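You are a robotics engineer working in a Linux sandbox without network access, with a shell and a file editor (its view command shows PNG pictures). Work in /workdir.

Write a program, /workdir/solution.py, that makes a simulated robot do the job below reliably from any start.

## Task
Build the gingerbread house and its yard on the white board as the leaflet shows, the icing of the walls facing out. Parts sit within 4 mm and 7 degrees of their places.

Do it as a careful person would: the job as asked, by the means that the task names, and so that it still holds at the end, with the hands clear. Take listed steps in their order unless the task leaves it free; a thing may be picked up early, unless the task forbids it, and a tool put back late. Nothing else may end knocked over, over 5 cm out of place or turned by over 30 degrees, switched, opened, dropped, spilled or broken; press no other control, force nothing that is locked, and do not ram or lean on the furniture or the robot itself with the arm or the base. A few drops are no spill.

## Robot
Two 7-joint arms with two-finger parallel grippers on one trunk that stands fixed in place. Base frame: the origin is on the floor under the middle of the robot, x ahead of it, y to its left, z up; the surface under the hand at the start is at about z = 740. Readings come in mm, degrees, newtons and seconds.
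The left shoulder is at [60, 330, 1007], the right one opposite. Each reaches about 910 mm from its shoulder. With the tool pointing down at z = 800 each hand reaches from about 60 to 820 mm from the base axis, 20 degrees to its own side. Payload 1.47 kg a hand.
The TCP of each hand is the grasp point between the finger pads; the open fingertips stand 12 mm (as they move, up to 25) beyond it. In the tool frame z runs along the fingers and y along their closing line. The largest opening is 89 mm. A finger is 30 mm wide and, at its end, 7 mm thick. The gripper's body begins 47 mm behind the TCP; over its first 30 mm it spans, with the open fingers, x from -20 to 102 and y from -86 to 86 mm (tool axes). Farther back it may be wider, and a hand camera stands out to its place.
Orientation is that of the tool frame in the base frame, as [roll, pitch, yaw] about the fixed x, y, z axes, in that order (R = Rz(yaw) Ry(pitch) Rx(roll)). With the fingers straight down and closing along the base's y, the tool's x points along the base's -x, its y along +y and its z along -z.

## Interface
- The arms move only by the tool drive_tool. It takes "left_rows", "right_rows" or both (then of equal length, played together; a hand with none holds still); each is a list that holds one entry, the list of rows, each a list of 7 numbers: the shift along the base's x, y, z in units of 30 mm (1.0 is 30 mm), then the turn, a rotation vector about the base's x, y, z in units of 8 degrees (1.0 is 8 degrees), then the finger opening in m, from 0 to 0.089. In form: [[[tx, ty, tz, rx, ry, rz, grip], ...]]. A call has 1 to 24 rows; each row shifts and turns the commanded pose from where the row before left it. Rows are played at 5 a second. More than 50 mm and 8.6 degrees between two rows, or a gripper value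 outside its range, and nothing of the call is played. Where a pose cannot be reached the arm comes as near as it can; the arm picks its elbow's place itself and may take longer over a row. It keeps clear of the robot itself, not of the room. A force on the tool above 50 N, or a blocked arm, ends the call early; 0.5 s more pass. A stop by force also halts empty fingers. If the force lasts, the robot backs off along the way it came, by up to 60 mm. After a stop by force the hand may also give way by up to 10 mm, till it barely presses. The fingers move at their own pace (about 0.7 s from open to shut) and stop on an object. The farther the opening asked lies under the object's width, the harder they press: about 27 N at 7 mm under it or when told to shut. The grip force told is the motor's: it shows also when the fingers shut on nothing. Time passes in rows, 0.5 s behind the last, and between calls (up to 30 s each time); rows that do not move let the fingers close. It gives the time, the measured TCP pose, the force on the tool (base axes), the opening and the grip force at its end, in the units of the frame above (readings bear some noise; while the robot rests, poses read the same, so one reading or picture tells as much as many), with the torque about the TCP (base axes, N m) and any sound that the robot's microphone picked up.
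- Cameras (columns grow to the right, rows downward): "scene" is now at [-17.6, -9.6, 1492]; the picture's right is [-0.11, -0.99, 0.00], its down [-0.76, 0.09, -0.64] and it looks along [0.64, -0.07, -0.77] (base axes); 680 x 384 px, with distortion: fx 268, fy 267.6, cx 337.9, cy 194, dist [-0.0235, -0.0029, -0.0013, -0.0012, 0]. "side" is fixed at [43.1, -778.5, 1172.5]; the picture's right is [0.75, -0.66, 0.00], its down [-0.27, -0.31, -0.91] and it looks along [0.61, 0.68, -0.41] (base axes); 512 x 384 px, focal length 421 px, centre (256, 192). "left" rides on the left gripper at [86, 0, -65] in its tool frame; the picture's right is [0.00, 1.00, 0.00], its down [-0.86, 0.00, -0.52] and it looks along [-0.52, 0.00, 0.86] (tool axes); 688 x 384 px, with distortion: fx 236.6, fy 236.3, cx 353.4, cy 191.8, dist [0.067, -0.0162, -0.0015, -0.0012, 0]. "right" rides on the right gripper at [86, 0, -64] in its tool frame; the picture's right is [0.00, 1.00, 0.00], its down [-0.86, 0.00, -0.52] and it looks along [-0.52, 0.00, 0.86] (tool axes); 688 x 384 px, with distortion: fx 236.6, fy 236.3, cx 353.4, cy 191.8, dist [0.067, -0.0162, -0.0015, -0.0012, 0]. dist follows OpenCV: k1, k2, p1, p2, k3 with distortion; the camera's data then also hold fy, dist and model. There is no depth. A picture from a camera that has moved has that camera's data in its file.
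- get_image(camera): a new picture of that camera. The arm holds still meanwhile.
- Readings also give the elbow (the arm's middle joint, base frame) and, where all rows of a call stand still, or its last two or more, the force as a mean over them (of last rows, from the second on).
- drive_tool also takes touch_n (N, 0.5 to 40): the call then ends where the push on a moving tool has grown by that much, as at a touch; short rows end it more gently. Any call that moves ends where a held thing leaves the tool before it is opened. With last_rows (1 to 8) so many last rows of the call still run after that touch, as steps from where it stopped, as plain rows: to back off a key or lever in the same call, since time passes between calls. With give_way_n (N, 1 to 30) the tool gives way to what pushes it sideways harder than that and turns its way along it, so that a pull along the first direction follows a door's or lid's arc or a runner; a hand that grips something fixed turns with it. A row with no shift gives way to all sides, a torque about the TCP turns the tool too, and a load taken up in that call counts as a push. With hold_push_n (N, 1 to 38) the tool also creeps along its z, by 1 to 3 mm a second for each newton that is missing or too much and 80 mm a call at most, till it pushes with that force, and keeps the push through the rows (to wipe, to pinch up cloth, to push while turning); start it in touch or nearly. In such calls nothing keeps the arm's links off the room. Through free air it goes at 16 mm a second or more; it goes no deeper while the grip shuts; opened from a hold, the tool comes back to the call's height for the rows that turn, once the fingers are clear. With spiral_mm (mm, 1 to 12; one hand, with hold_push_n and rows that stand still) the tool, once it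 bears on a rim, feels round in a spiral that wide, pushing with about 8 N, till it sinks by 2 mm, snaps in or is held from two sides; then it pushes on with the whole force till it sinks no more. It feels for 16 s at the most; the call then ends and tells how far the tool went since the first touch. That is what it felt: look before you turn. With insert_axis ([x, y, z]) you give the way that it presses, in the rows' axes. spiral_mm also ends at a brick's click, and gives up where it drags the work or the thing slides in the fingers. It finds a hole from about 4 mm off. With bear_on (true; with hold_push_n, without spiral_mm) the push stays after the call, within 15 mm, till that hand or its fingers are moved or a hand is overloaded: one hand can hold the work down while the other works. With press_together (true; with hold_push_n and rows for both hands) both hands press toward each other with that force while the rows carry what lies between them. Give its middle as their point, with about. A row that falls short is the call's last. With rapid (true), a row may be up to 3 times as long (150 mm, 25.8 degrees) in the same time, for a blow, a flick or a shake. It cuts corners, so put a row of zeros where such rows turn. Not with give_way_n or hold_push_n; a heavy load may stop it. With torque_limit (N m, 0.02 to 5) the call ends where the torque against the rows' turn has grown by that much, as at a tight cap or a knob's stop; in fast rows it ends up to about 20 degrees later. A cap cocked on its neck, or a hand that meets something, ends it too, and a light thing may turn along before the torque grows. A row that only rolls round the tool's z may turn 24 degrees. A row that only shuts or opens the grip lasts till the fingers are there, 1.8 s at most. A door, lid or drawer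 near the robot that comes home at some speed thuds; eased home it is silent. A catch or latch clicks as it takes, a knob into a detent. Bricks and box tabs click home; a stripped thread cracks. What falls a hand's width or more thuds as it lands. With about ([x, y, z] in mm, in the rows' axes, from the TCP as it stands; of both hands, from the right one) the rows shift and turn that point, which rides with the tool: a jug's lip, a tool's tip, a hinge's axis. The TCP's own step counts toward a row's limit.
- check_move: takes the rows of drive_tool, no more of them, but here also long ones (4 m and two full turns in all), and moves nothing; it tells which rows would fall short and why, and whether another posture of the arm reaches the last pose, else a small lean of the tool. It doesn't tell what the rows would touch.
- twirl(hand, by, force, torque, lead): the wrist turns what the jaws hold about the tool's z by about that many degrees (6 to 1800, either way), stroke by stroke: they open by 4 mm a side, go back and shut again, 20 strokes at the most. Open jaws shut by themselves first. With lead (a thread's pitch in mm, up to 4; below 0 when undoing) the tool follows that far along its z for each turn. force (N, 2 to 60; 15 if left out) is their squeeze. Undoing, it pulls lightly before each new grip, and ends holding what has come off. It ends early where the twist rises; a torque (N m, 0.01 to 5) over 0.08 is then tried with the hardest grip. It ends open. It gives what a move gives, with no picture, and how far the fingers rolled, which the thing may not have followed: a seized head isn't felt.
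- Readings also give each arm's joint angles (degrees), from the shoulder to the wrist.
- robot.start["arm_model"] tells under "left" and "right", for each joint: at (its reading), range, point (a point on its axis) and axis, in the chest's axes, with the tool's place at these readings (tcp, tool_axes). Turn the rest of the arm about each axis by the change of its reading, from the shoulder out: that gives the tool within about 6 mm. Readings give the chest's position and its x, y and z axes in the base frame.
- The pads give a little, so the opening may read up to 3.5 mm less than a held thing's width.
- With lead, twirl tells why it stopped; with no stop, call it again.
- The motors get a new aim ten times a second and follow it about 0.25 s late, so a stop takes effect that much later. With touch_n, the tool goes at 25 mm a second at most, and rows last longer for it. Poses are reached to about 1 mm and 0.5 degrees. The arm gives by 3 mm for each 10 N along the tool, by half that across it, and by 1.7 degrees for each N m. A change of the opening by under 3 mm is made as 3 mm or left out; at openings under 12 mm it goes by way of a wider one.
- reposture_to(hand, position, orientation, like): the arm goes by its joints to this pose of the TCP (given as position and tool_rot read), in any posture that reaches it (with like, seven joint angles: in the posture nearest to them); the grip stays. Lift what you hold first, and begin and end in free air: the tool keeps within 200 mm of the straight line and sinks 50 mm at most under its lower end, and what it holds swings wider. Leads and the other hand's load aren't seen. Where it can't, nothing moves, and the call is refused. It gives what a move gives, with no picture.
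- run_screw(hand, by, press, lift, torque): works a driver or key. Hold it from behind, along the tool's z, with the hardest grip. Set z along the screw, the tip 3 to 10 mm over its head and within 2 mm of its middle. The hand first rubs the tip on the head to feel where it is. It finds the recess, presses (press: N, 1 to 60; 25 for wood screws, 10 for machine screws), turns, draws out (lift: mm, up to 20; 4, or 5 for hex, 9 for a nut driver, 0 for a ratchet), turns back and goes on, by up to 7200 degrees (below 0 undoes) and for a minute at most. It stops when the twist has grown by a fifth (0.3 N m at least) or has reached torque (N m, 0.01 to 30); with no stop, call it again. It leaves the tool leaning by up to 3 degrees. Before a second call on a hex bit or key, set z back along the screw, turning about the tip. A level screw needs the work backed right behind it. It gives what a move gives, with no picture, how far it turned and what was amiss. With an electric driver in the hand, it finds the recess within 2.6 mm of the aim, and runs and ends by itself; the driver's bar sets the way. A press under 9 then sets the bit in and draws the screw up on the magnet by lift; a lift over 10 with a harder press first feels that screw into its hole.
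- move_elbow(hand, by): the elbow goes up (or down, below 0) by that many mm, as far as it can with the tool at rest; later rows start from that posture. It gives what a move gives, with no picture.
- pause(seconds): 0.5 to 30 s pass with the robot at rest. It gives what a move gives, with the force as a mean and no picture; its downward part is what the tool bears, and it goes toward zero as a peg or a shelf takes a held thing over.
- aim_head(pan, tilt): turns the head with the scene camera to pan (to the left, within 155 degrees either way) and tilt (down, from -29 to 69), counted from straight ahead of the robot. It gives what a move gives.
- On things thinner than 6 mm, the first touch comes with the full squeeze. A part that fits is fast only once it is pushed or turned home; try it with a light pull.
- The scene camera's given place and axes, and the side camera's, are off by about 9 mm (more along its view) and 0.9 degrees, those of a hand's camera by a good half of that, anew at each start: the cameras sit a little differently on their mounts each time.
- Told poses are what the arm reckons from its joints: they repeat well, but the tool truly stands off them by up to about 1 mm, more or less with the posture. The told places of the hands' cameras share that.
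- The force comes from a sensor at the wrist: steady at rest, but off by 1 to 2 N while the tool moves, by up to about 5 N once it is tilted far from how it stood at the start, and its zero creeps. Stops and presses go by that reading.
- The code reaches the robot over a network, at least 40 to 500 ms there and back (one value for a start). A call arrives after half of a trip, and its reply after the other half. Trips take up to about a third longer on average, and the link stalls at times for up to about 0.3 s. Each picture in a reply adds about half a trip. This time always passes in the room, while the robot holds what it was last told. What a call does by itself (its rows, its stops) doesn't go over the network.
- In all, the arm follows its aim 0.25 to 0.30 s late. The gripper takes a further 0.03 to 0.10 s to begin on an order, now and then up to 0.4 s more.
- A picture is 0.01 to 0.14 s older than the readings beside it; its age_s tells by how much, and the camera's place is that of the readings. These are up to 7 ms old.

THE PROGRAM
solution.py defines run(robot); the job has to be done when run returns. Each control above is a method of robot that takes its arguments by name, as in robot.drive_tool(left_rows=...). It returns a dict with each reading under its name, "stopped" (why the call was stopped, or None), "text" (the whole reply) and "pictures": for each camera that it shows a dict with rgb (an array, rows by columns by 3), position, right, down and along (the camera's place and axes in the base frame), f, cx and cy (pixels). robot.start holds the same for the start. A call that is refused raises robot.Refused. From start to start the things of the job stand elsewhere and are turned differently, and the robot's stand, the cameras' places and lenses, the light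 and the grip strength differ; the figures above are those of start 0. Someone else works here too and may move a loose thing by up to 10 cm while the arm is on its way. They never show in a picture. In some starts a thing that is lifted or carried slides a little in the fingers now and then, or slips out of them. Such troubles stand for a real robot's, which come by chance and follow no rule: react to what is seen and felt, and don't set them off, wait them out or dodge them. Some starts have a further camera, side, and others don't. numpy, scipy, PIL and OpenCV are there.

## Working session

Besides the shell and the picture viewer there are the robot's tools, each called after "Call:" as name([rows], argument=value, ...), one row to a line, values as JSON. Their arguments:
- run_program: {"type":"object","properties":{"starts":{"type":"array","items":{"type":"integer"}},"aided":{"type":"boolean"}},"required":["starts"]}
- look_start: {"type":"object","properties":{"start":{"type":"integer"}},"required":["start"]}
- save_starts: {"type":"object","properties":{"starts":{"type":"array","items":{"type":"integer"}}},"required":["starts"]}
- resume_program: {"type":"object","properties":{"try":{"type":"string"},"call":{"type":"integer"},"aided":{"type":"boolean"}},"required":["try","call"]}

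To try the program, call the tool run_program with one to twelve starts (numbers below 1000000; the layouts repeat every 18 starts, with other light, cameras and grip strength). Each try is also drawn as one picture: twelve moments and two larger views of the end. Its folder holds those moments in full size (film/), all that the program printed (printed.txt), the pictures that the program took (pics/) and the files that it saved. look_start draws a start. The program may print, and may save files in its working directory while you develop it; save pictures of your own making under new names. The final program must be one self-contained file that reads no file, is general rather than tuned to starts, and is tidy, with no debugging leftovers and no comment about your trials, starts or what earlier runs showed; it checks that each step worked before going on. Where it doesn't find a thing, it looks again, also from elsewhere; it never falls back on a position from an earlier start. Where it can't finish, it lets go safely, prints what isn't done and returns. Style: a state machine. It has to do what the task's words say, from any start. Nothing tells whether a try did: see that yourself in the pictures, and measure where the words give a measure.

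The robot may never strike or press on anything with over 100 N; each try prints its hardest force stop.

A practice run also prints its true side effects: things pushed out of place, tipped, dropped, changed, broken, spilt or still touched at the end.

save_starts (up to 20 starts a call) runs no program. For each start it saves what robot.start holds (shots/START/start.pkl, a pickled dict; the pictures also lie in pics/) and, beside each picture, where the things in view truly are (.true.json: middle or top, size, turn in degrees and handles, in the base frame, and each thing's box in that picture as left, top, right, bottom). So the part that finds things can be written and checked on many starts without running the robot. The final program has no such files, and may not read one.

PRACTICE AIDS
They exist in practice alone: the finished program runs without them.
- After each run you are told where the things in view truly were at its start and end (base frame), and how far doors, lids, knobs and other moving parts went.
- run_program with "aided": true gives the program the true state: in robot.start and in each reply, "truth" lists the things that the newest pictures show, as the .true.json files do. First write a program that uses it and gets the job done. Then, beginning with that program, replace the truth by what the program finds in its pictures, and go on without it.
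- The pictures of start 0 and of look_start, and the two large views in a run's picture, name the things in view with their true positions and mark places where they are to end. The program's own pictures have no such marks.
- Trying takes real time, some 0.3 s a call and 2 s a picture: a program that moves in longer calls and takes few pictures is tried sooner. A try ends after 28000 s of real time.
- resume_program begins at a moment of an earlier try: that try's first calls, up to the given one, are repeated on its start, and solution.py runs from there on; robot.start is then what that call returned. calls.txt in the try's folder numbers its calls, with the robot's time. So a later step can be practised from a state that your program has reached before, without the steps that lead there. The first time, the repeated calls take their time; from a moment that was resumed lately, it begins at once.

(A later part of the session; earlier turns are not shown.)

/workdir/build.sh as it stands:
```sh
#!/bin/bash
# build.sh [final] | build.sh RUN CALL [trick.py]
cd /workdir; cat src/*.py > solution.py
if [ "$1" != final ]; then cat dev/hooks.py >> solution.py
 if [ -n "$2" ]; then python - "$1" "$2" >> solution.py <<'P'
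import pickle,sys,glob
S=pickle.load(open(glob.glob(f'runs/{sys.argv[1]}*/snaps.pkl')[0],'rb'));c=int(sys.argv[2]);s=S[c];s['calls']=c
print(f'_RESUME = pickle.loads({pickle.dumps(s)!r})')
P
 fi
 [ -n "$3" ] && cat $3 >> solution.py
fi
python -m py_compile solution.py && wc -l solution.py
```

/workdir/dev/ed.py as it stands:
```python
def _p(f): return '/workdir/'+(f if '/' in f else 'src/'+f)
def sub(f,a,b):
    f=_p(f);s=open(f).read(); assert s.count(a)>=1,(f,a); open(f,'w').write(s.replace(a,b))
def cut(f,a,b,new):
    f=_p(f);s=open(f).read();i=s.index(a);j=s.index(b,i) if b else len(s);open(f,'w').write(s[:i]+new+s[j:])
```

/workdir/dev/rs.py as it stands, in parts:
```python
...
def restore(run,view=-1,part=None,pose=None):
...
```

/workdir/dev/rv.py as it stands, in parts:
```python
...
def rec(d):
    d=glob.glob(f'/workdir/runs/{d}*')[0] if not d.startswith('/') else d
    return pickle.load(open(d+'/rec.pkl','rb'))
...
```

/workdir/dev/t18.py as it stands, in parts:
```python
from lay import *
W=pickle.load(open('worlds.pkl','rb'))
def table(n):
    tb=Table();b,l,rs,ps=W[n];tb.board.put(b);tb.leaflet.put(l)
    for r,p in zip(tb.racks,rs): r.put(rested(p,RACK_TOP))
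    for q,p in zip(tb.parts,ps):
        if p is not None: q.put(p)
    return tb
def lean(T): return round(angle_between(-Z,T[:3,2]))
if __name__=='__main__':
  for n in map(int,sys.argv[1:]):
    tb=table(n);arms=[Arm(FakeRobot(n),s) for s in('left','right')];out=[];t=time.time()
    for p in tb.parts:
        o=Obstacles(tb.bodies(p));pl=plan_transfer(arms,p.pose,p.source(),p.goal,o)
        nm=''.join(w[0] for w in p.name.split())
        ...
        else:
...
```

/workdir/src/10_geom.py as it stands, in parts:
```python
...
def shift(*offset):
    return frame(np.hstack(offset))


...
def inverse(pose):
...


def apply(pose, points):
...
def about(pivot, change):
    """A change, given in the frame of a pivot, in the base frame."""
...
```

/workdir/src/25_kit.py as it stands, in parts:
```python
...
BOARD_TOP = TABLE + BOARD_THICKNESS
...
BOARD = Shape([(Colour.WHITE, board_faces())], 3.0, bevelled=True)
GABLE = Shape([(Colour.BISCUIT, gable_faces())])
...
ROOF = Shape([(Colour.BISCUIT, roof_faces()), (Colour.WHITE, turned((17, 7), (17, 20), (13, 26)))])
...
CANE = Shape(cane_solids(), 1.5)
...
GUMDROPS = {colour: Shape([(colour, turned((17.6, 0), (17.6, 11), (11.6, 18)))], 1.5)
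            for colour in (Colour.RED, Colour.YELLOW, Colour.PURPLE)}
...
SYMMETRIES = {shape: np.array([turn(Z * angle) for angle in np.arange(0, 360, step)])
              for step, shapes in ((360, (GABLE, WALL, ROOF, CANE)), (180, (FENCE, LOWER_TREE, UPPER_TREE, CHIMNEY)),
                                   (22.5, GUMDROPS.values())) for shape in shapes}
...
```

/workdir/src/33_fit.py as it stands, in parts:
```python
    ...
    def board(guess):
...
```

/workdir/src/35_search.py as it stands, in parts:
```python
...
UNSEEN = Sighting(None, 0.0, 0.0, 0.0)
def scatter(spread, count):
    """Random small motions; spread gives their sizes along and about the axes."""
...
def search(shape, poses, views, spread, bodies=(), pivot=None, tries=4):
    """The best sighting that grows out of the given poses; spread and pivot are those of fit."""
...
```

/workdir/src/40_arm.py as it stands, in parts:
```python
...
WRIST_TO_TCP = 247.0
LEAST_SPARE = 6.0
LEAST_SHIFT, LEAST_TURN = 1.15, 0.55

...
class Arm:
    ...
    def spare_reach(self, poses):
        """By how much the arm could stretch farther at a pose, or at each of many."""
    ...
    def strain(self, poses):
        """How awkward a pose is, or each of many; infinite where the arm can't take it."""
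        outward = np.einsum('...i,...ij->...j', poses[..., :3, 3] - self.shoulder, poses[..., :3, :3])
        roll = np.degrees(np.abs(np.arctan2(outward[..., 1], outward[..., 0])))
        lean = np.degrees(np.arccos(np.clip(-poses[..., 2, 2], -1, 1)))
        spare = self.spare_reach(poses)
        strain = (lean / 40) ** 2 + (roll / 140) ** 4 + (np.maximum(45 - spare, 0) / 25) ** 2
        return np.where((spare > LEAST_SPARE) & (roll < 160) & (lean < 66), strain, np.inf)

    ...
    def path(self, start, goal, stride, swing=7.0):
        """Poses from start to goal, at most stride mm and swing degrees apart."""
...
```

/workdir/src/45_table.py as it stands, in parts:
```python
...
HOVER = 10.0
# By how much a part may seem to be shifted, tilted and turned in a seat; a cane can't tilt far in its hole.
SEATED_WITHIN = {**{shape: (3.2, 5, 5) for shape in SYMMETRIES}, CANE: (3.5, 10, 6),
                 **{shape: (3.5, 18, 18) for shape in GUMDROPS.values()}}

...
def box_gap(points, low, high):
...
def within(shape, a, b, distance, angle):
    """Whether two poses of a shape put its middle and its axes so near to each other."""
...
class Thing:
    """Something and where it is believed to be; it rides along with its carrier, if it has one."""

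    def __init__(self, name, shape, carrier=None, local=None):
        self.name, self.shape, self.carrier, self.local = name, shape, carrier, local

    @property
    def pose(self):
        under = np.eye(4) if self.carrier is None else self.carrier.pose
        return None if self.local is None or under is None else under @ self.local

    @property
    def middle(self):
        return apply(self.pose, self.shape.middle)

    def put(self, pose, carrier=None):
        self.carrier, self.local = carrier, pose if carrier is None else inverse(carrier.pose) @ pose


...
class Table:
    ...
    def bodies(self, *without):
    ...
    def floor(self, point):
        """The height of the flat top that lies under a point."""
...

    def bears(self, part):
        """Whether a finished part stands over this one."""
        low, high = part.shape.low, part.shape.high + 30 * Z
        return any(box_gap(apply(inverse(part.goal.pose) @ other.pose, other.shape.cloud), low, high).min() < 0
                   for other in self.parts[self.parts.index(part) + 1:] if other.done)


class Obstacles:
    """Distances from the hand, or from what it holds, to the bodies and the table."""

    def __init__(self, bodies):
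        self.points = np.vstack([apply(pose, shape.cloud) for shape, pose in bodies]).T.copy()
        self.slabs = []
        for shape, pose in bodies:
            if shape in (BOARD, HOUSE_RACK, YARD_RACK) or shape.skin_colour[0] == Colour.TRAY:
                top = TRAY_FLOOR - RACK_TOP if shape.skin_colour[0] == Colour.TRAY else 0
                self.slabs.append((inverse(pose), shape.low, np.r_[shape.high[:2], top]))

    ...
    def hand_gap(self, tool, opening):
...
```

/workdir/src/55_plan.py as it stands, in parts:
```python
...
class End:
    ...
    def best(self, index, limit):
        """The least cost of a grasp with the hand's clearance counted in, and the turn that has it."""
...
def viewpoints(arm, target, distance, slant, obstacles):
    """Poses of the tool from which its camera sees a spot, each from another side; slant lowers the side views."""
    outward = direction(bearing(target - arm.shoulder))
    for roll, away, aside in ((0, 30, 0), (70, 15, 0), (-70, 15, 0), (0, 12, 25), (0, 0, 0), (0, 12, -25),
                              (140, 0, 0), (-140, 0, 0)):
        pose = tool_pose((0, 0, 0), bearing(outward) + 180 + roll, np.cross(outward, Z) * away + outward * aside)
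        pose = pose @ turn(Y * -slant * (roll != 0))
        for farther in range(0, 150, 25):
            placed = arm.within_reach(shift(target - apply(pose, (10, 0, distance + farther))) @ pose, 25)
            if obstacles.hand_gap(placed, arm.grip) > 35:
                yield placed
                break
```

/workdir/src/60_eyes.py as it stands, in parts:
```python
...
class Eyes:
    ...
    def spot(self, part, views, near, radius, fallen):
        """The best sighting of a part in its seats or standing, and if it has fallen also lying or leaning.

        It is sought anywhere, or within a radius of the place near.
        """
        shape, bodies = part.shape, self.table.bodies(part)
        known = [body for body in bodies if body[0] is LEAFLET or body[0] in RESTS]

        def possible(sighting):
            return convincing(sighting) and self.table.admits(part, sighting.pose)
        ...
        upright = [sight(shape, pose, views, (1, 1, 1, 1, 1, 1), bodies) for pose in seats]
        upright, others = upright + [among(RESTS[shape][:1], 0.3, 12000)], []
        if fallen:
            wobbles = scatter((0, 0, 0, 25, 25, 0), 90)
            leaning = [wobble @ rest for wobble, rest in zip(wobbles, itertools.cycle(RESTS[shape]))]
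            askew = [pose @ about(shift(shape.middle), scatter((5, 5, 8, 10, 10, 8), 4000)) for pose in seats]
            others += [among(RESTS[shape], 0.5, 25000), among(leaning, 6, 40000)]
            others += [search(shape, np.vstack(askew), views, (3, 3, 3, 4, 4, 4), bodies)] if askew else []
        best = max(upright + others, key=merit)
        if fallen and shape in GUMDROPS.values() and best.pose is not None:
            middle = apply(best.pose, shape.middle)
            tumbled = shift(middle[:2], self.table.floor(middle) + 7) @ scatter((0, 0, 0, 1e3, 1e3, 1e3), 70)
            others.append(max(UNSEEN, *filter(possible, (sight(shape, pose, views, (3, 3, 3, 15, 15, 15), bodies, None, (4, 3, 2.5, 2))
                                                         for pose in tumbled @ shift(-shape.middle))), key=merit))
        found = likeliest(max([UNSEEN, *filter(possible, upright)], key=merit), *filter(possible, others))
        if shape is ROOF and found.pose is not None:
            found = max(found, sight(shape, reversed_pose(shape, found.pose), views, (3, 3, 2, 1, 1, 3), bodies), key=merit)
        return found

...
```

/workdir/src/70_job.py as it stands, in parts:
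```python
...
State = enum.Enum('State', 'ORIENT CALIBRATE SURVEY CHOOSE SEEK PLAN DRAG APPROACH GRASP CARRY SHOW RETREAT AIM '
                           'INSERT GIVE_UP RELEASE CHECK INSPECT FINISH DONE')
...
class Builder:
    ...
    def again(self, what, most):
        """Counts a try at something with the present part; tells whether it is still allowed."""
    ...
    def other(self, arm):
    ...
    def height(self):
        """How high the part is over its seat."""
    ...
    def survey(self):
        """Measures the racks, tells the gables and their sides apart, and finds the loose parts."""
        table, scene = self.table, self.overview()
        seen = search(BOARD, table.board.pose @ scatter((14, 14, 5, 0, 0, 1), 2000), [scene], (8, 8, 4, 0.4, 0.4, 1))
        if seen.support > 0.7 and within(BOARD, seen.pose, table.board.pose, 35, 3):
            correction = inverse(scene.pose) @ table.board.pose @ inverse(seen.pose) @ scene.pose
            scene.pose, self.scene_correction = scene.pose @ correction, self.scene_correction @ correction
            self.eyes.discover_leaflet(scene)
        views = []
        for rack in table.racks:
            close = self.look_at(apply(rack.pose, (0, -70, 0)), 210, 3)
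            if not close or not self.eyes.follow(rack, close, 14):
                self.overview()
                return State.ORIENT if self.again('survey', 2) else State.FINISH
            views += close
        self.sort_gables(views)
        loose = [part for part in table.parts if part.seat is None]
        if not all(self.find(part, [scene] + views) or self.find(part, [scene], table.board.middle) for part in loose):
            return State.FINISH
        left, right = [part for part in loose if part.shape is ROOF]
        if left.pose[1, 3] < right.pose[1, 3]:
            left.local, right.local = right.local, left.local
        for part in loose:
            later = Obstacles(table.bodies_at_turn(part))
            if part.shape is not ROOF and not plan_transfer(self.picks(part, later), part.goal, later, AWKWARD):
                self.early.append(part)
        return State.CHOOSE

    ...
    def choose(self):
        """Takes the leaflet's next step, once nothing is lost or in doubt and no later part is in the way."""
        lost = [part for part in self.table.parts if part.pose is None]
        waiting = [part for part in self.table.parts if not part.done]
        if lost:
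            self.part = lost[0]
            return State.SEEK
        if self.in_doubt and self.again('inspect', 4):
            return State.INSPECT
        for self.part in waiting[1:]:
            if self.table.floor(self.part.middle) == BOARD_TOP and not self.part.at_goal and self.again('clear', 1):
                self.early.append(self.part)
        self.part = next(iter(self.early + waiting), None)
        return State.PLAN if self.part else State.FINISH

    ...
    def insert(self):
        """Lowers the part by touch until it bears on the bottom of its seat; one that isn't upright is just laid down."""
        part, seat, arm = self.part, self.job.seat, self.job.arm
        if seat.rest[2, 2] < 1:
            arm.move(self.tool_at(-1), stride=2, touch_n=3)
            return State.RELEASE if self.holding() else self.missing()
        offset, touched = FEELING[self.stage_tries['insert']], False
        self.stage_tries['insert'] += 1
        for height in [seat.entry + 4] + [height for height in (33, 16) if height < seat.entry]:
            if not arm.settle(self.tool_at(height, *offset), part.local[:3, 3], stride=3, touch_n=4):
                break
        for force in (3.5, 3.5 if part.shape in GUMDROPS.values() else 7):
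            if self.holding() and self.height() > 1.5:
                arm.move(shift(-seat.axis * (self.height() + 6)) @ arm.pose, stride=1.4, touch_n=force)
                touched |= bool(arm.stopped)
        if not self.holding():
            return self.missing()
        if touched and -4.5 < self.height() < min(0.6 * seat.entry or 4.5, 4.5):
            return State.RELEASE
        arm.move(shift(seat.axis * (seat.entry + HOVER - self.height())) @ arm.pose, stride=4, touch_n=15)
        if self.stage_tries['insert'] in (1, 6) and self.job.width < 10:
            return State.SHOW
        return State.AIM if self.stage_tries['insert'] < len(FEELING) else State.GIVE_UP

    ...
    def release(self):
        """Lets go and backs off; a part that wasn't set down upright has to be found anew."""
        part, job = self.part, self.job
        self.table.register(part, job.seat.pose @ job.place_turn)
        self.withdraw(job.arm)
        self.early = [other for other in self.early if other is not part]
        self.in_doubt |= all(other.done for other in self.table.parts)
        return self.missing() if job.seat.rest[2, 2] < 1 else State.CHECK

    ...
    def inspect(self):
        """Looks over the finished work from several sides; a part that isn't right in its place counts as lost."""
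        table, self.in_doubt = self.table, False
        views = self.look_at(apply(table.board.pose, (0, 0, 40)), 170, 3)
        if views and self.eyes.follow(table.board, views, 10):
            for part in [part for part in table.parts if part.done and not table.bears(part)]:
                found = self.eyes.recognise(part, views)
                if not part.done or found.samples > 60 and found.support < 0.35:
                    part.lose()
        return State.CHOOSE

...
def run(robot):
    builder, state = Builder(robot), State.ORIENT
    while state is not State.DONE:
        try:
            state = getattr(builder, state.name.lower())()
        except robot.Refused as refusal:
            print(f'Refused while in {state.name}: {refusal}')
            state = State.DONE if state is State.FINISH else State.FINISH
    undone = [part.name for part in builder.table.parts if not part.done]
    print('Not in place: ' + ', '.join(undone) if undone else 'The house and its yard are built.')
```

```bash
cd /workdir && python - <<'E'
import sys; sys.path.insert(0,'dev')
from ed import *
# roof leeway
sub('70_job.py', """        if touched and -4.5 < self.height() < min(0.6 * seat.entry or 4.5, 4.5):
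            return State.RELEASE
""", """        # A roof that has caught on just one tab swivels, and so stops only a little too high.
        leeway = 1.5 if part.shape is ROOF and seat is part.goal else min(0.6 * seat.entry or 4.5, 4.5)
        if touched and -4.5 < self.height() < leeway:
            return State.RELEASE
""")
# inspect before the roof
sub('70_job.py', """        \"\"\"Lets go and backs off; a part that wasn't set down upright has to be found anew.\"\"\"
        part, job = self.part, self.job
""", """        \"\"\"Lets go and backs off; a part that wasn't set down upright has to be found anew.

        The work is due to be looked over at the end, and before the roof goes on: that only fits on upright gables.
        \"\"\"
        part, job = self.part, self.job
""")
sub('70_job.py', """        self.in_doubt |= all(other.done for other in self.table.parts)
""", """        waiting = self.table.waiting
        self.in_doubt |= not waiting or waiting[0].shape is ROOF and part.shape is not ROOF
""")
sub('70_job.py', """        waiting = [part for part in self.table.parts if not part.done]
        if lost:""", """        waiting = self.table.waiting
        if lost:""")
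sub('70_job.py', """            if self.table.floor(self.part.middle) == BOARD_TOP and not self.part.at_goal and self.again('clear', 1):
                self.early.append(self.part)
""", """            astray = self.table.floor(self.part.middle) == BOARD_TOP and not self.part.at_goal
            if (astray or self.part in self.table.over(waiting[0])) and self.again('clear', 1):
                self.early.insert(0, self.part)
""")
sub('70_job.py', """if part.done and not table.bears(part)]:""", """if part.done and not any(other.done for other in table.over(part))]:""")
sub('70_job.py', """    undone = [part.name for part in builder.table.parts if not part.done]
""", """    undone = [part.name for part in builder.table.waiting]
""")
cut('45_table.py', """    def bears(self, part):""", """

class Obstacles:""", """    def over(self, part):
        \"\"\"The later parts that stand or lie over this one's goal.\"\"\"
        low, high, back = part.shape.low, part.shape.high + 30 * Z, inverse(part.goal.pose)
        return [other for other in self.parts[self.parts.index(part) + 1:]
                if other.pose is not None and box_gap(apply(back @ other.pose, other.shape.cloud), low, high).min() < 0]
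""")
sub('45_table.py', """    @property
    def front(self):""", """    @property
    def waiting(self):
        return [part for part in self.parts if not part.done]

    @property
    def front(self):""")
sub('45_table.py', """# By how much a part may seem to be shifted, tilted and turned in a seat; a cane can't tilt far in its hole.
SEATED_WITHIN = {**{shape: (3.2, 5, 5) for shape in SYMMETRIES}, CANE: (3.5, 10, 6),
""", """# By how much a part may seem to be shifted, tilted and turned in a seat.
# A gable that has tipped against the rim of its slot misses the roof; a cane can't tilt far in its hole.
SEATED_WITHIN = {**{shape: (3.2, 5, 5) for shape in SYMMETRIES}, GABLE: (3.2, 2.7, 5), CANE: (3.5, 10, 6),
""")
# scene correction
sub('70_job.py', """table.board.pose @ scatter((14, 14, 5, 0, 0, 1), 2000), [scene], (8, 8, 4, 0.4, 0.4, 1))
        if seen.support > 0.7 and within(BOARD, seen.pose, table.board.pose, 35, 3):""", """table.board.pose @ scatter((20, 20, 8, 0, 0, 1), 5000), [scene], (8, 8, 4, 0.4, 0.4, 1))
        if seen.support > 0.7 and within(BOARD, seen.pose, table.board.pose, 65, 4):""")
# folded arm
sub('40_arm.py', """LEAST_SPARE = 6.0
""", """# The spare reach of an arm that is all but stretched out, and of one that is folded up.
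LEAST_SPARE, MOST_SPARE = 6.0, 450.0
""")
sub('40_arm.py', """np.where((spare > LEAST_SPARE) & (roll < 160)""", """np.where((spare > LEAST_SPARE) & (spare < MOST_SPARE) & (roll < 160)""")
sub('55_plan.py', """            if obstacles.hand_gap(placed, arm.grip) > 35:
""", """            if obstacles.hand_gap(placed, arm.grip) > 35 and arm.spare_reach(placed) < MOST_SPARE:
""")
# tilted standing parts
sub('60_eyes.py', """        best = max(upright + others, key=merit)
        if fallen and shape in GUMDROPS.values() and best.pose is not None:
            middle = apply(best.pose, shape.middle)
""", """        best = max(upright + others, key=merit)
        if best.pose is None:
            return UNSEEN
        middle = apply(best.pose, shape.middle)
        others.append(search(shape, about(shift(middle), scatter((3, 3, 3, 7, 7, 7), 2000)) @ best.pose, views,
                             (3, 3, 3, 4, 4, 4), bodies, tries=2))
        if fallen and shape in GUMDROPS.values():
""")
sub('60_eyes.py', """The best sighting of a part in its seats or standing, and if it has fallen also lying or leaning.""",
 """The best sighting of a part in its seats or standing, maybe tilted; if it has fallen, also lying or leaning.""")
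E
grep -n "bears" -r src dev/*.py; sed -n '/def over/,/^class Obs/p' src/45_table.py; cat > dev/t63.py <<'E'
from rv import *
# how folded were the arms in earlier viewpoints?
import collections
for run in sorted(glob.glob('/workdir/runs/02[46]*')):
    R=rec(run);sp=[]
    for r in R:
        if r['tool'] is not None:
            T=r['tool'];best=[]
            side=1 if 'left' in str(r['pic'].get('camera','')) else 0
            for s in (1,-1):
                ax=T[:3,2];w=T[:3,3]-247*ax-np.array([60,330*s,1007]);best.append(649-np.hypot(w@ax,np.linalg.norm(np.cross(w,ax))-76))
            sp.append((round(max(best)),r['state']))
    print(run[-12:],sorted(sp)[::-1][:6])
E
cd dev; python t63.py
```

```text
src/70_job.py:422:        """Lowers the part by touch until it bears on the bottom of its seat; one that isn't upright is just laid down."""
src/70_job.py:465:        """Lowers the load until it bears on something, and opens the jaws there."""
    def over(self, part):
        """The later parts that stand or lie over this one's goal."""
        low, high, back = part.shape.low, part.shape.high + 30 * Z, inverse(part.goal.pose)
        return [other for other in self.parts[self.parts.index(part) + 1:]
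                if other.pose is not None and box_gap(apply(back @ other.pose, other.shape.cloud), low, high).min() < 0]


class Obstacles:
024_start100 [(526, 'seek'), (524, 'check'), (518, 'seek'), (506, 'seek'), (500, 'seek'), (498, 'seek')]
024_start101 [(480, 'survey'), (477, 'survey'), (469, 'survey'), (468, 'survey'), (462, 'check'), (458, 'survey')]
024_start102 [(498, 'survey'), (498, 'survey'), (491, 'survey'), (489, 'survey'), (475, 'survey'), (467, 'survey')]
024_start105 [(368, 'survey'), (353, 'survey'), (352, 'survey'), (349, 'survey'), (340, 'survey'), (301, 'survey')]
024_start106 [(537, 'survey'), (532, 'survey'), (505, 'survey'), (503, 'survey'), (484, 'survey'), (480, 'survey')]
/024_start99 [(538, 'survey'), (530, 'survey'), (528, 'survey'), (509, 'survey'), (499, 'seek'), (493, 'survey')]
026_start107 [(549, 'survey'), (533, 'survey'), (533, 'survey'), (525, 'survey'), (498, 'survey'), (497, 'survey')]
026_start108 [(493, 'survey'), (486, 'survey'), (479, 'survey'), (412, 'seek'), (392, 'survey'), (391, 'survey')]
026_start109 [(462, 'survey'), (432, 'survey'), (430, 'survey'), (429, 'survey'), (417, 'survey'), (417, 'survey')]
026_start110 [(502, 'survey'), (498, 'survey'), (498, 'survey'), (465, 'survey'), (465, 'survey'), (460, 'survey')]
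026_start111 [(401, 'survey'), (356, 'approach'), (351, 'survey'), (331, 'survey'), (321, 'check'), (320, 'survey')]
026_start112 [(425, 'seek'), (422, 'survey'), (416, 'survey'), (409, 'survey'), (405, 'seek'), (396, 'seek')]
```

```bash
cd /workdir && sed -i 's/LEAST_SPARE, MOST_SPARE = 6.0, 450.0/LEAST_SPARE, MOST_SPARE = 6.0, 515.0/' src/40_arm.py && cat dev/rs.py && cd dev && cat > t64.py <<'E'
from rs import *
b=restore('026_start107',171)
ob=Obstacles(b.table.bodies())
for x in (330,380,450):
    print(x,[[len(list(viewpoints(b.arms[y<0],np.array([x,y,750.]),d,s,ob))) for d,s in((120,15),(190,0))] for y in(-550,-450,-330,-200,-60,60,330)])
E
python t64.py
```

```text
from t18 import *
from rv import *
def restore(run,view=-1,part=None,pose=None):
    "builder with the table as it was believed at a view"
    S=pickle.load(open(glob.glob(f'/workdir/runs/{run}*/snaps.pkl')[0],'rb'));s=S[max(S)] if view==-1 else S[view]
    class R: start=s['start'];Refused=Exception
    b=Builder(R);T=[b.table.board,b.table.leaflet,*b.table.racks,*b.table.parts]
    for t,(c,local,seat) in zip(T,s['things']):
        t.carrier,t.local=None if c is None else T[c],local
        if isinstance(t,Part): t.seat=t.goal if seat=='goal' else None if seat is None else b.table.slots[seat]
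    for r in b.table.racks:
        if r.local[2,3]>760:
            r.local=r.local@shift(0,0,-2)
            for p in b.table.parts:
                if p.carrier is r: p.local=shift(0,0,2)@p.local
    b.part=next((p for p in b.table.parts if not p.done),None)
    return b
def why(b,p,arms=None):
    o=Obstacles(b.table.bodies(p))
    for arm,e in b.picks(p,o).items():
        for w in np.unique(e.grasps.width):
            ix=np.flatnonzero((e.grasps.width==w));st=arm.strain(e.tools[:,ix]).min(0);fin=ix[np.isfinite(e.least[ix])]
            ok=[(round(c,1),lean(e.tools[t,i])) for i in fin[np.argsort(e.least[fin])][:600] for c,t in [e.best(i,60)] if t is not None]
            print(arm.side,w,'n',len(ix),'reach',np.isfinite(st).sum(),'ground',len(fin),'free',len(ok),sorted(ok)[:3])
330 [[7, 8], [7, 8], [8, 8], [7, 8], [8, 8], [8, 8], [8, 8]]
380 [[8, 8], [7, 8], [7, 8], [7, 8], [8, 8], [8, 8], [7, 8]]
450 [[8, 8], [8, 8], [8, 8], [8, 8], [8, 8], [8, 8], [8, 8]]
```

```bash
cd /workdir && ./build.sh 026_start109 176
```

```text
2377 solution.py
```

Call:
resume_program(try="026_start109", call=176)

```text
start 109: the program ran to its end; ended at 1164 s after 433 calls; force stops 0; side effects: none; picture: runs/027_start109/film.png
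truly, at the start (base frame, mm): snow board middle [606.0, -99.0, 749.0], turned -91.0 degrees; window gable middle [686.0, 371.0, 802.0], turned -92.0 degrees; door gable middle [680.0, 247.0, 802.0], turned -92.0 degrees; gingerbread wall middle [638.0, 373.0, 783.0], turned -92.0 degrees; gingerbread roof middle [542.0, 405.0, 758.0], turned 93.0 degrees; tree lower half middle [615.0, -345.0, 781.0], turned -90.0 degrees; tree upper half middle [660.0, -345.0, 783.0], turned -90.0 degrees; biscuit fence middle [570.0, -345.0, 769.0], turned -90.0 degrees; candy cane middle [646.0, -277.0, 782.0], turned 0.0 degrees; gingerbread wall middle [632.0, 249.0, 783.0], turned -92.0 degrees; gingerbread roof middle [500.0, 273.0, 758.0], turned -138.0 degrees; tree lower half middle [615.0, -425.0, 781.0], turned -90.0 degrees; tree upper half middle [660.0, -425.0, 783.0], turned -90.0 degrees; biscuit fence middle [570.0, -425.0, 769.0], turned -90.0 degrees; candy cane middle [646.0, -493.0, 782.0], turned 0.0 degrees; biscuit chimney middle [417.0, -18.0, 762.0], turned -1.0 degrees
truly, at the end (base frame, mm): snow board middle [606.0, -99.0, 749.0], turned -91.0 degrees; window gable middle [692.0, -100.0, 800.0], turned 89.0 degrees; door gable middle [602.0, -98.0, 800.0], turned -91.0 degrees; gingerbread wall middle [647.0, -53.0, 781.0], turned 179.0 degrees; gingerbread roof middle [648.0, -58.0, 842.0], turned 89.0 degrees; tree lower half middle [536.0, -6.0, 779.0], turned 89.0 degrees; tree upper half middle [537.0, -6.0, 793.0], turned -1.0 degrees; biscuit fence middle [648.0, 10.0, 768.0], turned -1.0 degrees; candy cane middle [559.0, -54.0, 782.0], turned 89.0 degrees; gingerbread wall middle [645.0, -146.0, 781.0], turned -1.0 degrees; gingerbread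 roof middle [646.0, -140.0, 842.0], turned -91.0 degrees; tree lower half middle [533.0, -190.0, 779.0], turned 89.0 degrees; tree upper half middle [534.0, -190.0, 793.0], turned -1.0 degrees; biscuit fence middle [644.0, -209.0, 768.0], turned -1.0 degrees; candy cane middle [557.0, -143.0, 782.0], turned -91.0 degrees; biscuit chimney middle [647.0, -99.0, 875.0], turned -91.0 degrees
The house and its yard are built.
```

```bash
cd /workdir && ./sm 027 | cut -c1-200 | head -12; awk '/INSPECT/,/PLAN left roof/' runs/027_start109/log.txt | grep -v "search rack\|fit rack" | cut -c1-140 | head -60
```

```text
== 027_start109

#176 right wall: L3.3 c a i(6)(6) SHOW Tsh c a i(3)(2) INSPECT Tin SEEK
#241 window gable: R1.9 c a i(-2) INSPECT
#267 left roof: L5.8 c a i(2)(1)
#291 right roof: L9.9 c a i(-1)
#315 chimney: R1.8 c a i(-0)
#338 left fence: R2.8 c a i(8)(1)
#361 right fence: R2.7 c a i(0)
#379 left lower tree half: R1.4 c a i(1)
#401 right lower tree half: R1.4 c a i(0)
#424 left upper tree half: R3.7 c a i(0)
452s #218 INSPECT 
    fit board v[11, 12, 13] s0.87 c0.00 n1113 [ 0.1  0.1 -0.2  0.   0.  -0. ] 
    meas gable v[11, 12, 13] s0.64 c0.71 n519  | +0.00 [ 0.  -0.6 -0.   0.7  0.   0.7] 
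    meas gable v[11, 12, 13] s0.37 c0.92 n540  | +0.30 [ 0.4 -5.5 -1.4  3.6  0.  -0.3] TAKEN 
      reg window gable None [ 696.4 -101.5  798.8] [-0.0, 0.06, 1.0]
    meas wall v[11, 12, 13] s0.67 c0.71 n315  | +0.00 [ 0.  -0.  -0.1  0.1  0.   0.3] 
    meas wall v[11, 12, 13] s0.69 c0.88 n287  | +0.00 [-0.3  0.  -0.1 -0.1 -0.  -0.2] 
471s #226 SEEK window gable
    fit board v[14] s0.78 c0.00 n169 [0.2 1.6 0.  0.  0.  0.2] 
    fit board v[15, 16, 17] s0.84 c0.00 n1260 [-0.  -0.1 -0.3 -0.   0.   0.1] 
    sight gable v[14, 15, 16, 17] s0.44 c0.86 n527 [ 0.6  5.1  0.4  3.5  0.1 -0.2] 
    search gable v[14, 15, 16, 17] s0.66 c0.92 n709 [ 692.4 -101.1  746.4] 
    search gable v[14, 15, 16, 17] s0.66 c0.91 n691 [ 692.2 -101.   746.2] 
    search gable v[14, 15, 16, 17] s0.65 c0.91 n663 [ 692.1 -100.7  746. ] 
    search gable v[14, 15, 16, 17] s0.65 c0.91 n664 [ 692.1 -100.6  746. ] 
    search gable v[14, 15, 16, 17] s0.65 c0.92 n663 [ 692.1 -100.7  746. ] 
    sight gable v[18, 19, 20] s0.44 c0.70 n582 [-4.4  1.  -1.   1.4  2.6  0.1] 
    search gable v[18, 19, 20] s0.64 c0.96 n639 [ 692.1 -100.5  745.8] 
    search gable v[18, 19, 20] s0.64 c0.96 n599 [691.4 -99.9 745.9] 
    search gable v[18, 19, 20] s0.64 c0.96 n590 [691.1 -99.5 745.9] 
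    search gable v[18, 19, 20] s0.64 c0.96 n589 [691.1 -99.5 745.9] 
    search gable v[18, 19, 20] s0.64 c0.96 n589 [691.1 -99.5 745.9] 
      reg window gable None [ 695.7 -100.7  799.1] [-0.0, -0.07, 1.0]
      reg window gable None [ 695.7 -100.7  799.1] [0.0, 0.07, 1.0]
515s #241 PLAN window gable
    right cost 1.9 w7.0 to window gable grasp [-5.   0.  65.5] [ 0.2  0.  -1. ] cam [1.  0.  0.2] cpu 0.6
515s #241 APPROACH 
    meas gable v[21] s0.65 c1.00 n144  | +0.00 [-0.6 -0.1  0.  -0.  -0.  -0.1] 
      reg window gable None [ 695.7 -101.3  799.1] [0.0, 0.07, 1.0]
531s #243 GRASP 
      grip 0.0 -> 5.7 26.5 N F [-1.9  0.4 -0.3]
    learn gable v[22] s0.80 c0.98 n97 [-0.8 -0.   0.8  0.   0.4 -0. ] 
544s #250 CARRY 
    meas gable v[23] s0.77 c1.00 n101  | -0.11 [-1.2  0.   9.2  0.  -4.1  0. ] 
    fit board v[24] s0.89 c0.00 n411 [-0.5  0.6 -0.  -0.   0.   0. ] 
546s #253 AIM 
    meas gable v[25] s0.80 c0.99 n101  | -0.19 [ 2.2 -0.  -1.9 -0.   2.3 -0. ] 
    fit board v[25] s0.89 c0.00 n187 [ 0.4 -0.3 -0.2  0.  -0.  -0.1] 
549s #255 INSERT 
      push 3.5 [-0.3  0.1 -1.5  0.1 -0.1  0.1] op 5.7 touch
556s #258 RELEASE 
      grip 19.0 -> 18.9 0.0 N F [ 0.   0.1 -0.4]
561s #260 CHECK 
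    fit board v[26] s0.88 c0.00 n358 [ 0.   0.2 -0.1 -0.   0.   0.1] 
    meas gable v[26] s0.66 c0.86 n145  | +0.00 [-0.1  0.3  0.  -0.3 -0.  -0.2] 
561s #261 INSPECT 
    fit board v[27, 28, 29] s0.88 c0.00 n1106 [ 0.  -0.1 -0.1  0.   0.   0. ] 
    meas gable v[27, 28, 29] s0.62 c0.68 n519  | +0.00 [ 0.1  0.1 -0.   0.2  0.1 -0.1] 
    meas gable v[27, 28, 29] s0.63 c0.94 n535  | +0.00 [-0.   0.  -0.   0.1 -0.  -0. ] 
    meas wall v[27, 28, 29] s0.71 c0.72 n315  | +0.00 [-0.   0.1 -0.1 -0.1  0.  -0.3] 
    meas wall v[27, 28, 29] s0.73 c0.83 n289  | +0.06 [-1.7 -0.3 -0.9 -0.3  0.5 -0.1] 
573s #267 PLAN left roof
1134s #599 INSPECT 
    fit board v[123, 124, 125] s0.88 c0.00 n590 [ 5.6  0.4 -0.2 -0.   0.  -3.3] 
    meas chimney v[123, 124, 125] s0.61 c0.91 n667  | -0.02 [-0.2 -0.3 -1.  -3.7 -0.1  1. ] 
    meas fence v[123, 124, 125] s0.67 c0.34 n404  | +0.00 [-0.1  0.3 -0.  -0.5 -0.   0.5] 
    meas fence v[123, 124, 125] s0.65 c0.23 n363  | +0.02 [ 0.1  0.3 -0.9  4.9  2.7  1.5] 
    meas upper v[123, 124, 125] s0.65 c0.76 n441  | +0.00 [ 1.   0.3 -0.   0.1  0.1 -0.1] 
    meas upper v[123, 124, 125] s0.67 c0.82 n393  | +0.01 [-0.7 -0.1 -0.3  0.5 -1.4  0.7] 
    meas cane v[123, 124, 125] s0.72 c0.60 n446  | -0.00 [ 1.   0.5  1.2  0.7 -3.  -0.9] 
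```

```bash
cd /workdir && awk '/PLAN left roof/,/PLAN right roof/' runs/027_start109/log.txt | cut -c1-140; tail -3 runs/027_start109/log.txt | cut -c1-150; ./sm 027 | grep -v ": [LR][0-9.]* c a i([-0-9]*)$" | tail -5
```

```text
573s #267 PLAN left roof
    left cost 5.8 w17 to left roof grasp [ 0.   0.  35.5] [ 0.  0. -1.] cam [ 0. -1.  0.] cpu 0.5
573s #267 APPROACH 
    meas roof v[30] s0.82 c0.73 n280  | -0.00 [-0.2 -0.1  0.   0.   0.   0.1] 
      reg left roof None [542.1 405.  758. ] [0.0, 0.0, 1.0]
584s #271 GRASP 
      grip 12.0 -> 16.7 10.8 N F [-0.7  0.1 -0.2]
    learn roof v[31] s0.84 c0.70 n232 [-0.2  0.4 -1.1  0.4  0.  -0. ] 
593s #277 CARRY 
    meas roof v[32] s0.81 c0.74 n300  | -0.21 [-0.1 -0.2  2.8  4.4 -1.2 -0.7] 
    fit board v[33] s0.80 c0.00 n302 [-1.1  0.1 -0.  -0.  -0.   0.1] 
598s #280 AIM 
    meas roof v[34] s0.76 c0.75 n293  | -0.00 [-0.1  0.2 -0.1 -0.1  0.1 -0.1] 
    fit board v[34] s0.82 c0.00 n316 [ 0.1 -0.  -0.1 -0.  -0.   0.1] 
601s #282 INSERT 
      push 3.5 [-0.1 -1.6  1.7  0.   0.1 -0.3] op 16.5 touch
      push 7 [-0.1 -1.4  1.1  0.1  0.1 -0.3] op 16.5 touch
610s #288 RELEASE 
      grip 29.0 -> 28.9 0.0 N F [-2.3  1.7  0.5]
613s #290 CHECK 
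    fit board v[35] s0.77 c0.00 n348 [ 0.2 -0.1  0.1 -0.  -0.  -0. ] 
    meas roof v[35] s0.67 c0.72 n271  | +0.00 [ 1.3 -1.1 -0.2 -0.2  0.   0.6] 
613s #291 PLAN right roof
    meas purple v[123, 124, 125] s0.68 c0.96 n163  | +0.02 [-0.5  0.4  0.6 -1.8  0.5 -1.9] 
1151s #607 FINISH 
END 1164s calls 609 pics 126 cpu 113 mem 376
#451 right upper tree half: R3.7 c Tca SHOW c a i(0)
#477 left candy cane: R2.9 c a i(9)(1)
#499 right candy cane: R4.0 c a i(8)(8) SHOW c a i(-0)
#576 purple gumdrop: R7.3 Tap
#578 purple gumdrop: L7.1 c a i(-0) INSPECT FINISH END 1164s calls 609 pics 126 cpu 113 mem 376
```

```bash
cd /workdir && sed -i 's/leeway = 1.5 if part.shape is ROOF/leeway = 2.5 if part.shape is ROOF/' src/70_job.py && ./build.sh
```

```text
2376 solution.py
```

Call:
run_program(starts=[113,114,115,116,117,118])

```text
start 113: the program ran to its end; ended at 1092 s after 555 calls; force stops 0; side effects: none; picture: runs/028_start113/film.png
truly, at the start (base frame, mm): snow board middle [547.0, -71.0, 749.0], turned -103.0 degrees; window gable middle [709.0, 344.0, 802.0], turned -102.0 degrees; door gable middle [683.0, 223.0, 802.0], turned -102.0 degrees; gingerbread wall middle [662.0, 354.0, 783.0], turned -102.0 degrees; gingerbread roof middle [539.0, 381.0, 758.0], turned -102.0 degrees; tree lower half middle [565.0, -345.0, 781.0], turned -90.0 degrees; tree upper half middle [610.0, -345.0, 783.0], turned -90.0 degrees; biscuit fence middle [520.0, -345.0, 769.0], turned -90.0 degrees; candy cane middle [596.0, -277.0, 782.0], turned 0.0 degrees; gingerbread wall middle [636.0, 233.0, 783.0], turned -102.0 degrees; gingerbread roof middle [515.0, 260.0, 758.0], turned -55.0 degrees; tree lower half middle [565.0, -425.0, 781.0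], turned -90.0 degrees; tree upper half middle [610.0, -425.0, 783.0], turned -90.0 degrees; biscuit fence middle [520.0, -425.0, 769.0], turned -90.0 degrees; candy cane middle [596.0, -493.0, 782.0], turned 0.0 degrees; biscuit chimney middle [366.0, -99.0, 762.0], turned -168.0 degrees
truly, at the end (base frame, mm): snow board middle [547.0, -71.0, 749.0], turned -103.0 degrees; window gable middle [630.0, -90.0, 800.0], turned 77.0 degrees; door gable middle [542.0, -70.0, 800.0], turned -103.0 degrees; gingerbread wall middle [596.0, -35.0, 781.0], turned 167.0 degrees; gingerbread roof middle [595.0, -40.0, 842.0], turned 77.0 degrees; tree lower half middle [497.0, 35.0, 779.0], turned 77.0 degrees; tree upper half middle [498.0, 36.0, 793.0], turned -13.0 degrees; biscuit fence middle [610.0, 26.0, 768.0], turned -13.0 degrees; candy cane middle [509.0, -18.0, 782.0], turned 77.0 degrees; gingerbread wall middle [576.0, -126.0, 781.0], turned -12.0 degrees; gingerbread roof middle [577.0, -120.0, 842.0], turned -103.0 degrees; tree lower half middle [457.0, -145.0, 779.0], turned 77.0 degrees; tree upper half middle [457.0, -145.0, 793.0], turned -13.0 degrees; biscuit fence middle [562.0, -187.0, 768.0], turned -13.0 degrees; candy cane middle [490.0, -104.0, 782.0], turned -103.0 degrees; biscuit chimney middle [586.0, -80.0, 875.0], turned -103.0 degrees
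The house and its yard are built.

start 114: the program ran to its end; ended at 1198 s after 545 calls; force stops 0; side effects: none; picture: runs/028_start114/film.png
truly, at the start (base frame, mm): snow board middle [567.0, 31.0, 749.0], turned -100.0 degrees; window gable middle [624.0, 424.0, 802.0], turned -91.0 degrees; door gable middle [622.0, 300.0, 802.0], turned -91.0 degrees; gingerbread wall middle [576.0, 424.0, 783.0], turned -91.0 degrees; gingerbread roof middle [762.0, 499.0, 753.0], turned 50.0 degrees; tree lower half middle [565.0, -245.0, 781.0], turned -90.0 degrees; tree upper half middle [610.0, -245.0, 783.0], turned -90.0 degrees; biscuit fence middle [520.0, -245.0, 769.0], turned -90.0 degrees; candy cane middle [596.0, -177.0, 782.0], turned 0.0 degrees; gingerbread wall middle [574.0, 300.0, 783.0], turned -91.0 degrees; gingerbread roof middle [448.0, 301.0, 758.0], turned -91.0 degrees; tree lower half middle [565.0, -325.0, 781.0], turned -90.0 degrees; tree upper half middle [610.0, -325.0, 783.0], turned -90.0 degrees; biscuit fence middle [520.0, -325.0, 769.0], turned -90.0 degrees; candy cane middle [596.0, -393.0, 782.0], turned 0.0 degrees; biscuit chimney middle [435.0, -236.0, 767.0], turned -42.0 degrees
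truly, at the end (base frame, mm): snow board middle [567.0, 31.0, 749.0], turned -100.0 degrees; window gable middle [651.0, 16.0, 800.0], turned 80.0 degrees; door gable middle [563.0, 32.0, 800.0], turned -100.0 degrees; gingerbread wall middle [614.0, 70.0, 781.0], turned 170.0 degrees; gingerbread roof middle [613.0, 65.0, 842.0], turned 80.0 degrees; tree lower half middle [511.0, 134.0, 779.0], turned -100.0 degrees; tree upper half middle [512.0, 134.0, 793.0], turned 170.0 degrees; biscuit fence middle [626.0, 132.0, 768.0], turned -10.0 degrees; candy cane middle [527.0, 83.0, 782.0], turned 80.0 degrees; gingerbread wall middle [598.0, -21.0, 781.0], turned -10.0 degrees; gingerbread roof middle [600.0, -16.0, 842.0], turned -100.0 degrees; tree lower half middle [481.0, -47.0, 779.0], turned -100.0 degrees; tree upper half middle [481.0, -47.0, 793.0], turned 170.0 degrees; biscuit fence middle [588.0, -83.0, 768.0], turned 170.0 degrees; candy cane middle [512.0, -4.0, 782.0], turned -100.0 degrees; biscuit chimney middle [607.0, 24.0, 875.0], turned -100.0 degrees
The house and its yard are built.

start 115: the program ran to its end; ended at 983 s after 530 calls; force stops 0; side effects: none; picture: runs/028_start115/film.png
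truly, at the start (base frame, mm): snow board middle [577.0, -12.0, 749.0], turned -89.0 degrees; window gable middle [692.0, 497.0, 802.0], turned -63.0 degrees; door gable middle [749.0, 387.0, 802.0], turned -63.0 degrees; gingerbread wall middle [649.0, 475.0, 783.0], turned -63.0 degrees; gingerbread roof middle [538.0, 417.0, 758.0], turned -63.0 degrees; tree lower half middle [615.0, -295.0, 781.0], turned -90.0 degrees; tree upper half middle [660.0, -295.0, 783.0], turned -90.0 degrees; biscuit fence middle [570.0, -295.0, 769.0], turned -90.0 degrees; candy cane middle [646.0, -227.0, 782.0], turned 0.0 degrees; gingerbread wall middle [707.0, 365.0, 783.0], turned -63.0 degrees; gingerbread roof middle [595.0, 307.0, 758.0], turned -63.0 degrees; tree lower half middle [615.0, -375.0, 781.0], turned -90.0 degrees; tree upper half middle [660.0, -375.0, 783.0], turned -90.0 degrees; biscuit fence middle [570.0, -375.0, 769.0], turned -90.0 degrees; candy cane middle [646.0, -443.0, 782.0], turned 0.0 degrees; biscuit chimney middle [489.0, -399.0, 767.0], turned -146.0 degrees
truly, at the end (base frame, mm): snow board middle [577.0, -13.0, 749.0], turned -89.0 degrees; window gable middle [662.0, -10.0, 800.0], turned 91.0 degrees; door gable middle [573.0, -12.0, 800.0], turned -89.0 degrees; gingerbread wall middle [617.0, 35.0, 781.0], turned -179.0 degrees; gingerbread roof middle [617.0, 30.0, 842.0], turned 91.0 degrees; tree lower half middle [503.0, 78.0, 779.0], turned -89.0 degrees; tree upper half middle [503.0, 78.0, 793.0], turned -179.0 degrees; biscuit fence middle [614.0, 98.0, 768.0], turned -179.0 degrees; candy cane middle [528.0, 30.0, 782.0], turned 91.0 degrees; gingerbread wall middle [619.0, -58.0, 781.0], turned 2.0 degrees; gingerbread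 roof middle [619.0, -52.0, 842.0], turned -89.0 degrees; tree lower half middle [508.0, -106.0, 779.0], turned 91.0 degrees; tree upper half middle [508.0, -106.0, 793.0], turned 1.0 degrees; biscuit fence middle [620.0, -121.0, 768.0], turned 1.0 degrees; candy cane middle [530.0, -58.0, 782.0], turned -89.0 degrees; biscuit chimney middle [618.0, -11.0, 875.0], turned -89.0 degrees
The house and its yard are built.

start 116: the program ran to its end; ended at 979 s after 501 calls; force stops 0; side effects: none; picture: runs/028_start116/film.png
truly, at the start (base frame, mm): snow board middle [568.0, -29.0, 749.0], turned -92.0 degrees; window gable middle [641.0, 340.0, 802.0], turned -100.0 degrees; door gable middle [619.0, 218.0, 802.0], turned -100.0 degrees; gingerbread wall middle [594.0, 349.0, 783.0], turned -100.0 degrees; gingerbread roof middle [470.0, 371.0, 758.0], turned -100.0 degrees; tree lower half middle [565.0, -295.0, 781.0], turned -90.0 degrees; tree upper half middle [610.0, -295.0, 783.0], turned -90.0 degrees; biscuit fence middle [520.0, -295.0, 769.0], turned -90.0 degrees; candy cane middle [596.0, -227.0, 782.0], turned 0.0 degrees; gingerbread wall middle [572.0, 227.0, 783.0], turned -100.0 degrees; gingerbread roof middle [460.0, 253.0, 758.0], turned 161.0 degrees; tree lower half middle [565.0, -375.0, 781.0], turned -90.0 degrees; tree upper half middle [610.0, -375.0, 783.0], turned -90.0 degrees; biscuit fence middle [520.0, -375.0, 769.0], turned -90.0 degrees; candy cane middle [596.0, -443.0, 782.0], turned 0.0 degrees; biscuit chimney middle [483.0, -544.0, 762.0], turned 109.0 degrees
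truly, at the end (base frame, mm): snow board middle [568.0, -29.0, 749.0], turned -92.0 degrees; window gable middle [653.0, -32.0, 800.0], turned 88.0 degrees; door gable middle [563.0, -28.0, 800.0], turned -92.0 degrees; gingerbread wall middle [610.0, 16.0, 781.0], turned 178.0 degrees; gingerbread roof middle [609.0, 11.0, 842.0], turned 88.0 degrees; tree lower half middle [499.0, 66.0, 779.0], turned -92.0 degrees; tree upper half middle [500.0, 66.0, 793.0], turned 177.0 degrees; biscuit fence middle [612.0, 79.0, 768.0], turned 177.0 degrees; candy cane middle [522.0, 17.0, 782.0], turned 88.0 degrees; gingerbread wall middle [606.0, -78.0, 781.0], turned -2.0 degrees; gingerbread roof middle [606.0, -71.0, 842.0], turned -92.0 degrees; tree lower half middle [492.0, -118.0, 779.0], turned 88.0 degrees; tree upper half middle [492.0, -118.0, 793.0], turned -2.0 degrees; biscuit fence middle [603.0, -140.0, 768.0], turned -3.0 degrees; candy cane middle [518.0, -71.0, 782.0], turned -92.0 degrees; biscuit chimney middle [607.0, -30.0, 875.0], turned 88.0 degrees
The house and its yard are built.

start 117: the program ran to its end; ended at 1247 s after 594 calls; force stops 0; side effects: none; picture: runs/028_start117/film.png
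truly, at the start (base frame, mm): snow board middle [522.0, -93.0, 749.0], turned -92.0 degrees; window gable middle [598.0, 273.0, 802.0], turned -93.0 degrees; door gable middle [592.0, 149.0, 802.0], turned -93.0 degrees; gingerbread wall middle [551.0, 276.0, 783.0], turned -93.0 degrees; gingerbread roof middle [425.0, 282.0, 758.0], turned -93.0 degrees; tree lower half middle [515.0, -345.0, 781.0], turned -90.0 degrees; tree upper half middle [560.0, -345.0, 783.0], turned -90.0 degrees; biscuit fence middle [470.0, -345.0, 769.0], turned -90.0 degrees; candy cane middle [546.0, -277.0, 782.0], turned 0.0 degrees; gingerbread wall middle [544.0, 152.0, 783.0], turned -93.0 degrees; gingerbread roof middle [455.0, 126.0, 758.0], turned -90.0 degrees; tree lower half middle [515.0, -425.0, 781.0], turned -90.0 degrees; tree upper half middle [560.0, -425.0, 783.0], turned -90.0 degrees; biscuit fence middle [470.0, -425.0, 769.0], turned -90.0 degrees; candy cane middle [546.0, -493.0, 782.0], turned 0.0 degrees; biscuit chimney middle [393.0, -570.0, 762.0], turned 43.0 degrees
truly, at the end (base frame, mm): snow board middle [522.0, -93.0, 749.0], turned -92.0 degrees; window gable middle [608.0, -95.0, 800.0], turned 88.0 degrees; door gable middle [517.0, -92.0, 800.0], turned -92.0 degrees; gingerbread wall middle [563.0, -48.0, 781.0], turned 178.0 degrees; gingerbread roof middle [564.0, -53.0, 842.0], turned 88.0 degrees; tree lower half middle [453.0, 2.0, 779.0], turned 88.0 degrees; tree upper half middle [454.0, 1.0, 793.0], turned -2.0 degrees; biscuit fence middle [565.0, 15.0, 768.0], turned -2.0 degrees; candy cane middle [475.0, -47.0, 782.0], turned 88.0 degrees; gingerbread wall middle [560.0, -141.0, 781.0], turned -2.0 degrees; gingerbread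 roof middle [561.0, -134.0, 842.0], turned -92.0 degrees; tree lower half middle [447.0, -183.0, 779.0], turned 88.0 degrees; tree upper half middle [447.0, -182.0, 793.0], turned -2.0 degrees; biscuit fence middle [559.0, -204.0, 768.0], turned -2.0 degrees; candy cane middle [473.0, -135.0, 782.0], turned -92.0 degrees; biscuit chimney middle [561.0, -93.0, 875.0], turned 88.0 degrees
The house and its yard are built.

start 118: the program ran to its end; ended at 959 s after 493 calls; force stops 0; side effects: none; picture: runs/028_start118/film.png
truly, at the start (base frame, mm): snow board middle [529.0, -42.0, 749.0], turned -87.0 degrees; window gable middle [674.0, 311.0, 802.0], turned -97.0 degrees; door gable middle [659.0, 188.0, 802.0], turned -97.0 degrees; gingerbread wall middle [627.0, 317.0, 783.0], turned -97.0 degrees; gingerbread roof middle [501.0, 332.0, 758.0], turned -97.0 degrees; tree lower half middle [565.0, -295.0, 781.0], turned -90.0 degrees; tree upper half middle [610.0, -295.0, 783.0], turned -90.0 degrees; biscuit fence middle [520.0, -295.0, 769.0], turned -90.0 degrees; candy cane middle [596.0, -227.0, 782.0], turned 0.0 degrees; gingerbread wall middle [612.0, 194.0, 783.0], turned -97.0 degrees; gingerbread roof middle [481.0, 236.0, 758.0], turned 91.0 degrees; tree lower half middle [565.0, -375.0, 781.0], turned -90.0 degrees; tree upper half middle [610.0, -375.0, 783.0], turned -90.0 degrees; biscuit fence middle [520.0, -375.0, 769.0], turned -90.0 degrees; candy cane middle [596.0, -443.0, 782.0], turned 0.0 degrees; biscuit chimney middle [818.0, -329.0, 762.0], turned -159.0 degrees
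truly, at the end (base frame, mm): snow board middle [529.0, -42.0, 749.0], turned -87.0 degrees; window gable middle [614.0, -37.0, 800.0], turned 93.0 degrees; door gable middle [524.0, -42.0, 800.0], turned -87.0 degrees; gingerbread wall middle [567.0, 6.0, 781.0], turned -177.0 degrees; gingerbread roof middle [566.0, 2.0, 842.0], turned 93.0 degrees; tree lower half middle [452.0, 46.0, 779.0], turned -87.0 degrees; tree upper half middle [452.0, 46.0, 793.0], turned -177.0 degrees; biscuit fence middle [563.0, 69.0, 768.0], turned -177.0 degrees; candy cane middle [478.0, -1.0, 782.0], turned 93.0 degrees; gingerbread wall middle [571.0, -86.0, 781.0], turned 3.0 degrees; gingerbread roof middle [573.0, -80.0, 842.0], turned -87.0 degrees; tree lower half middle [462.0, -138.0, 779.0], turned 93.0 degrees; tree upper half middle [462.0, -138.0, 793.0], turned 3.0 degrees; biscuit fence middle [574.0, -148.0, 768.0], turned 3.0 degrees; candy cane middle [483.0, -89.0, 782.0], turned -87.0 degrees; biscuit chimney middle [569.0, -39.0, 875.0], turned -87.0 degrees
The house and its yard are built.
```

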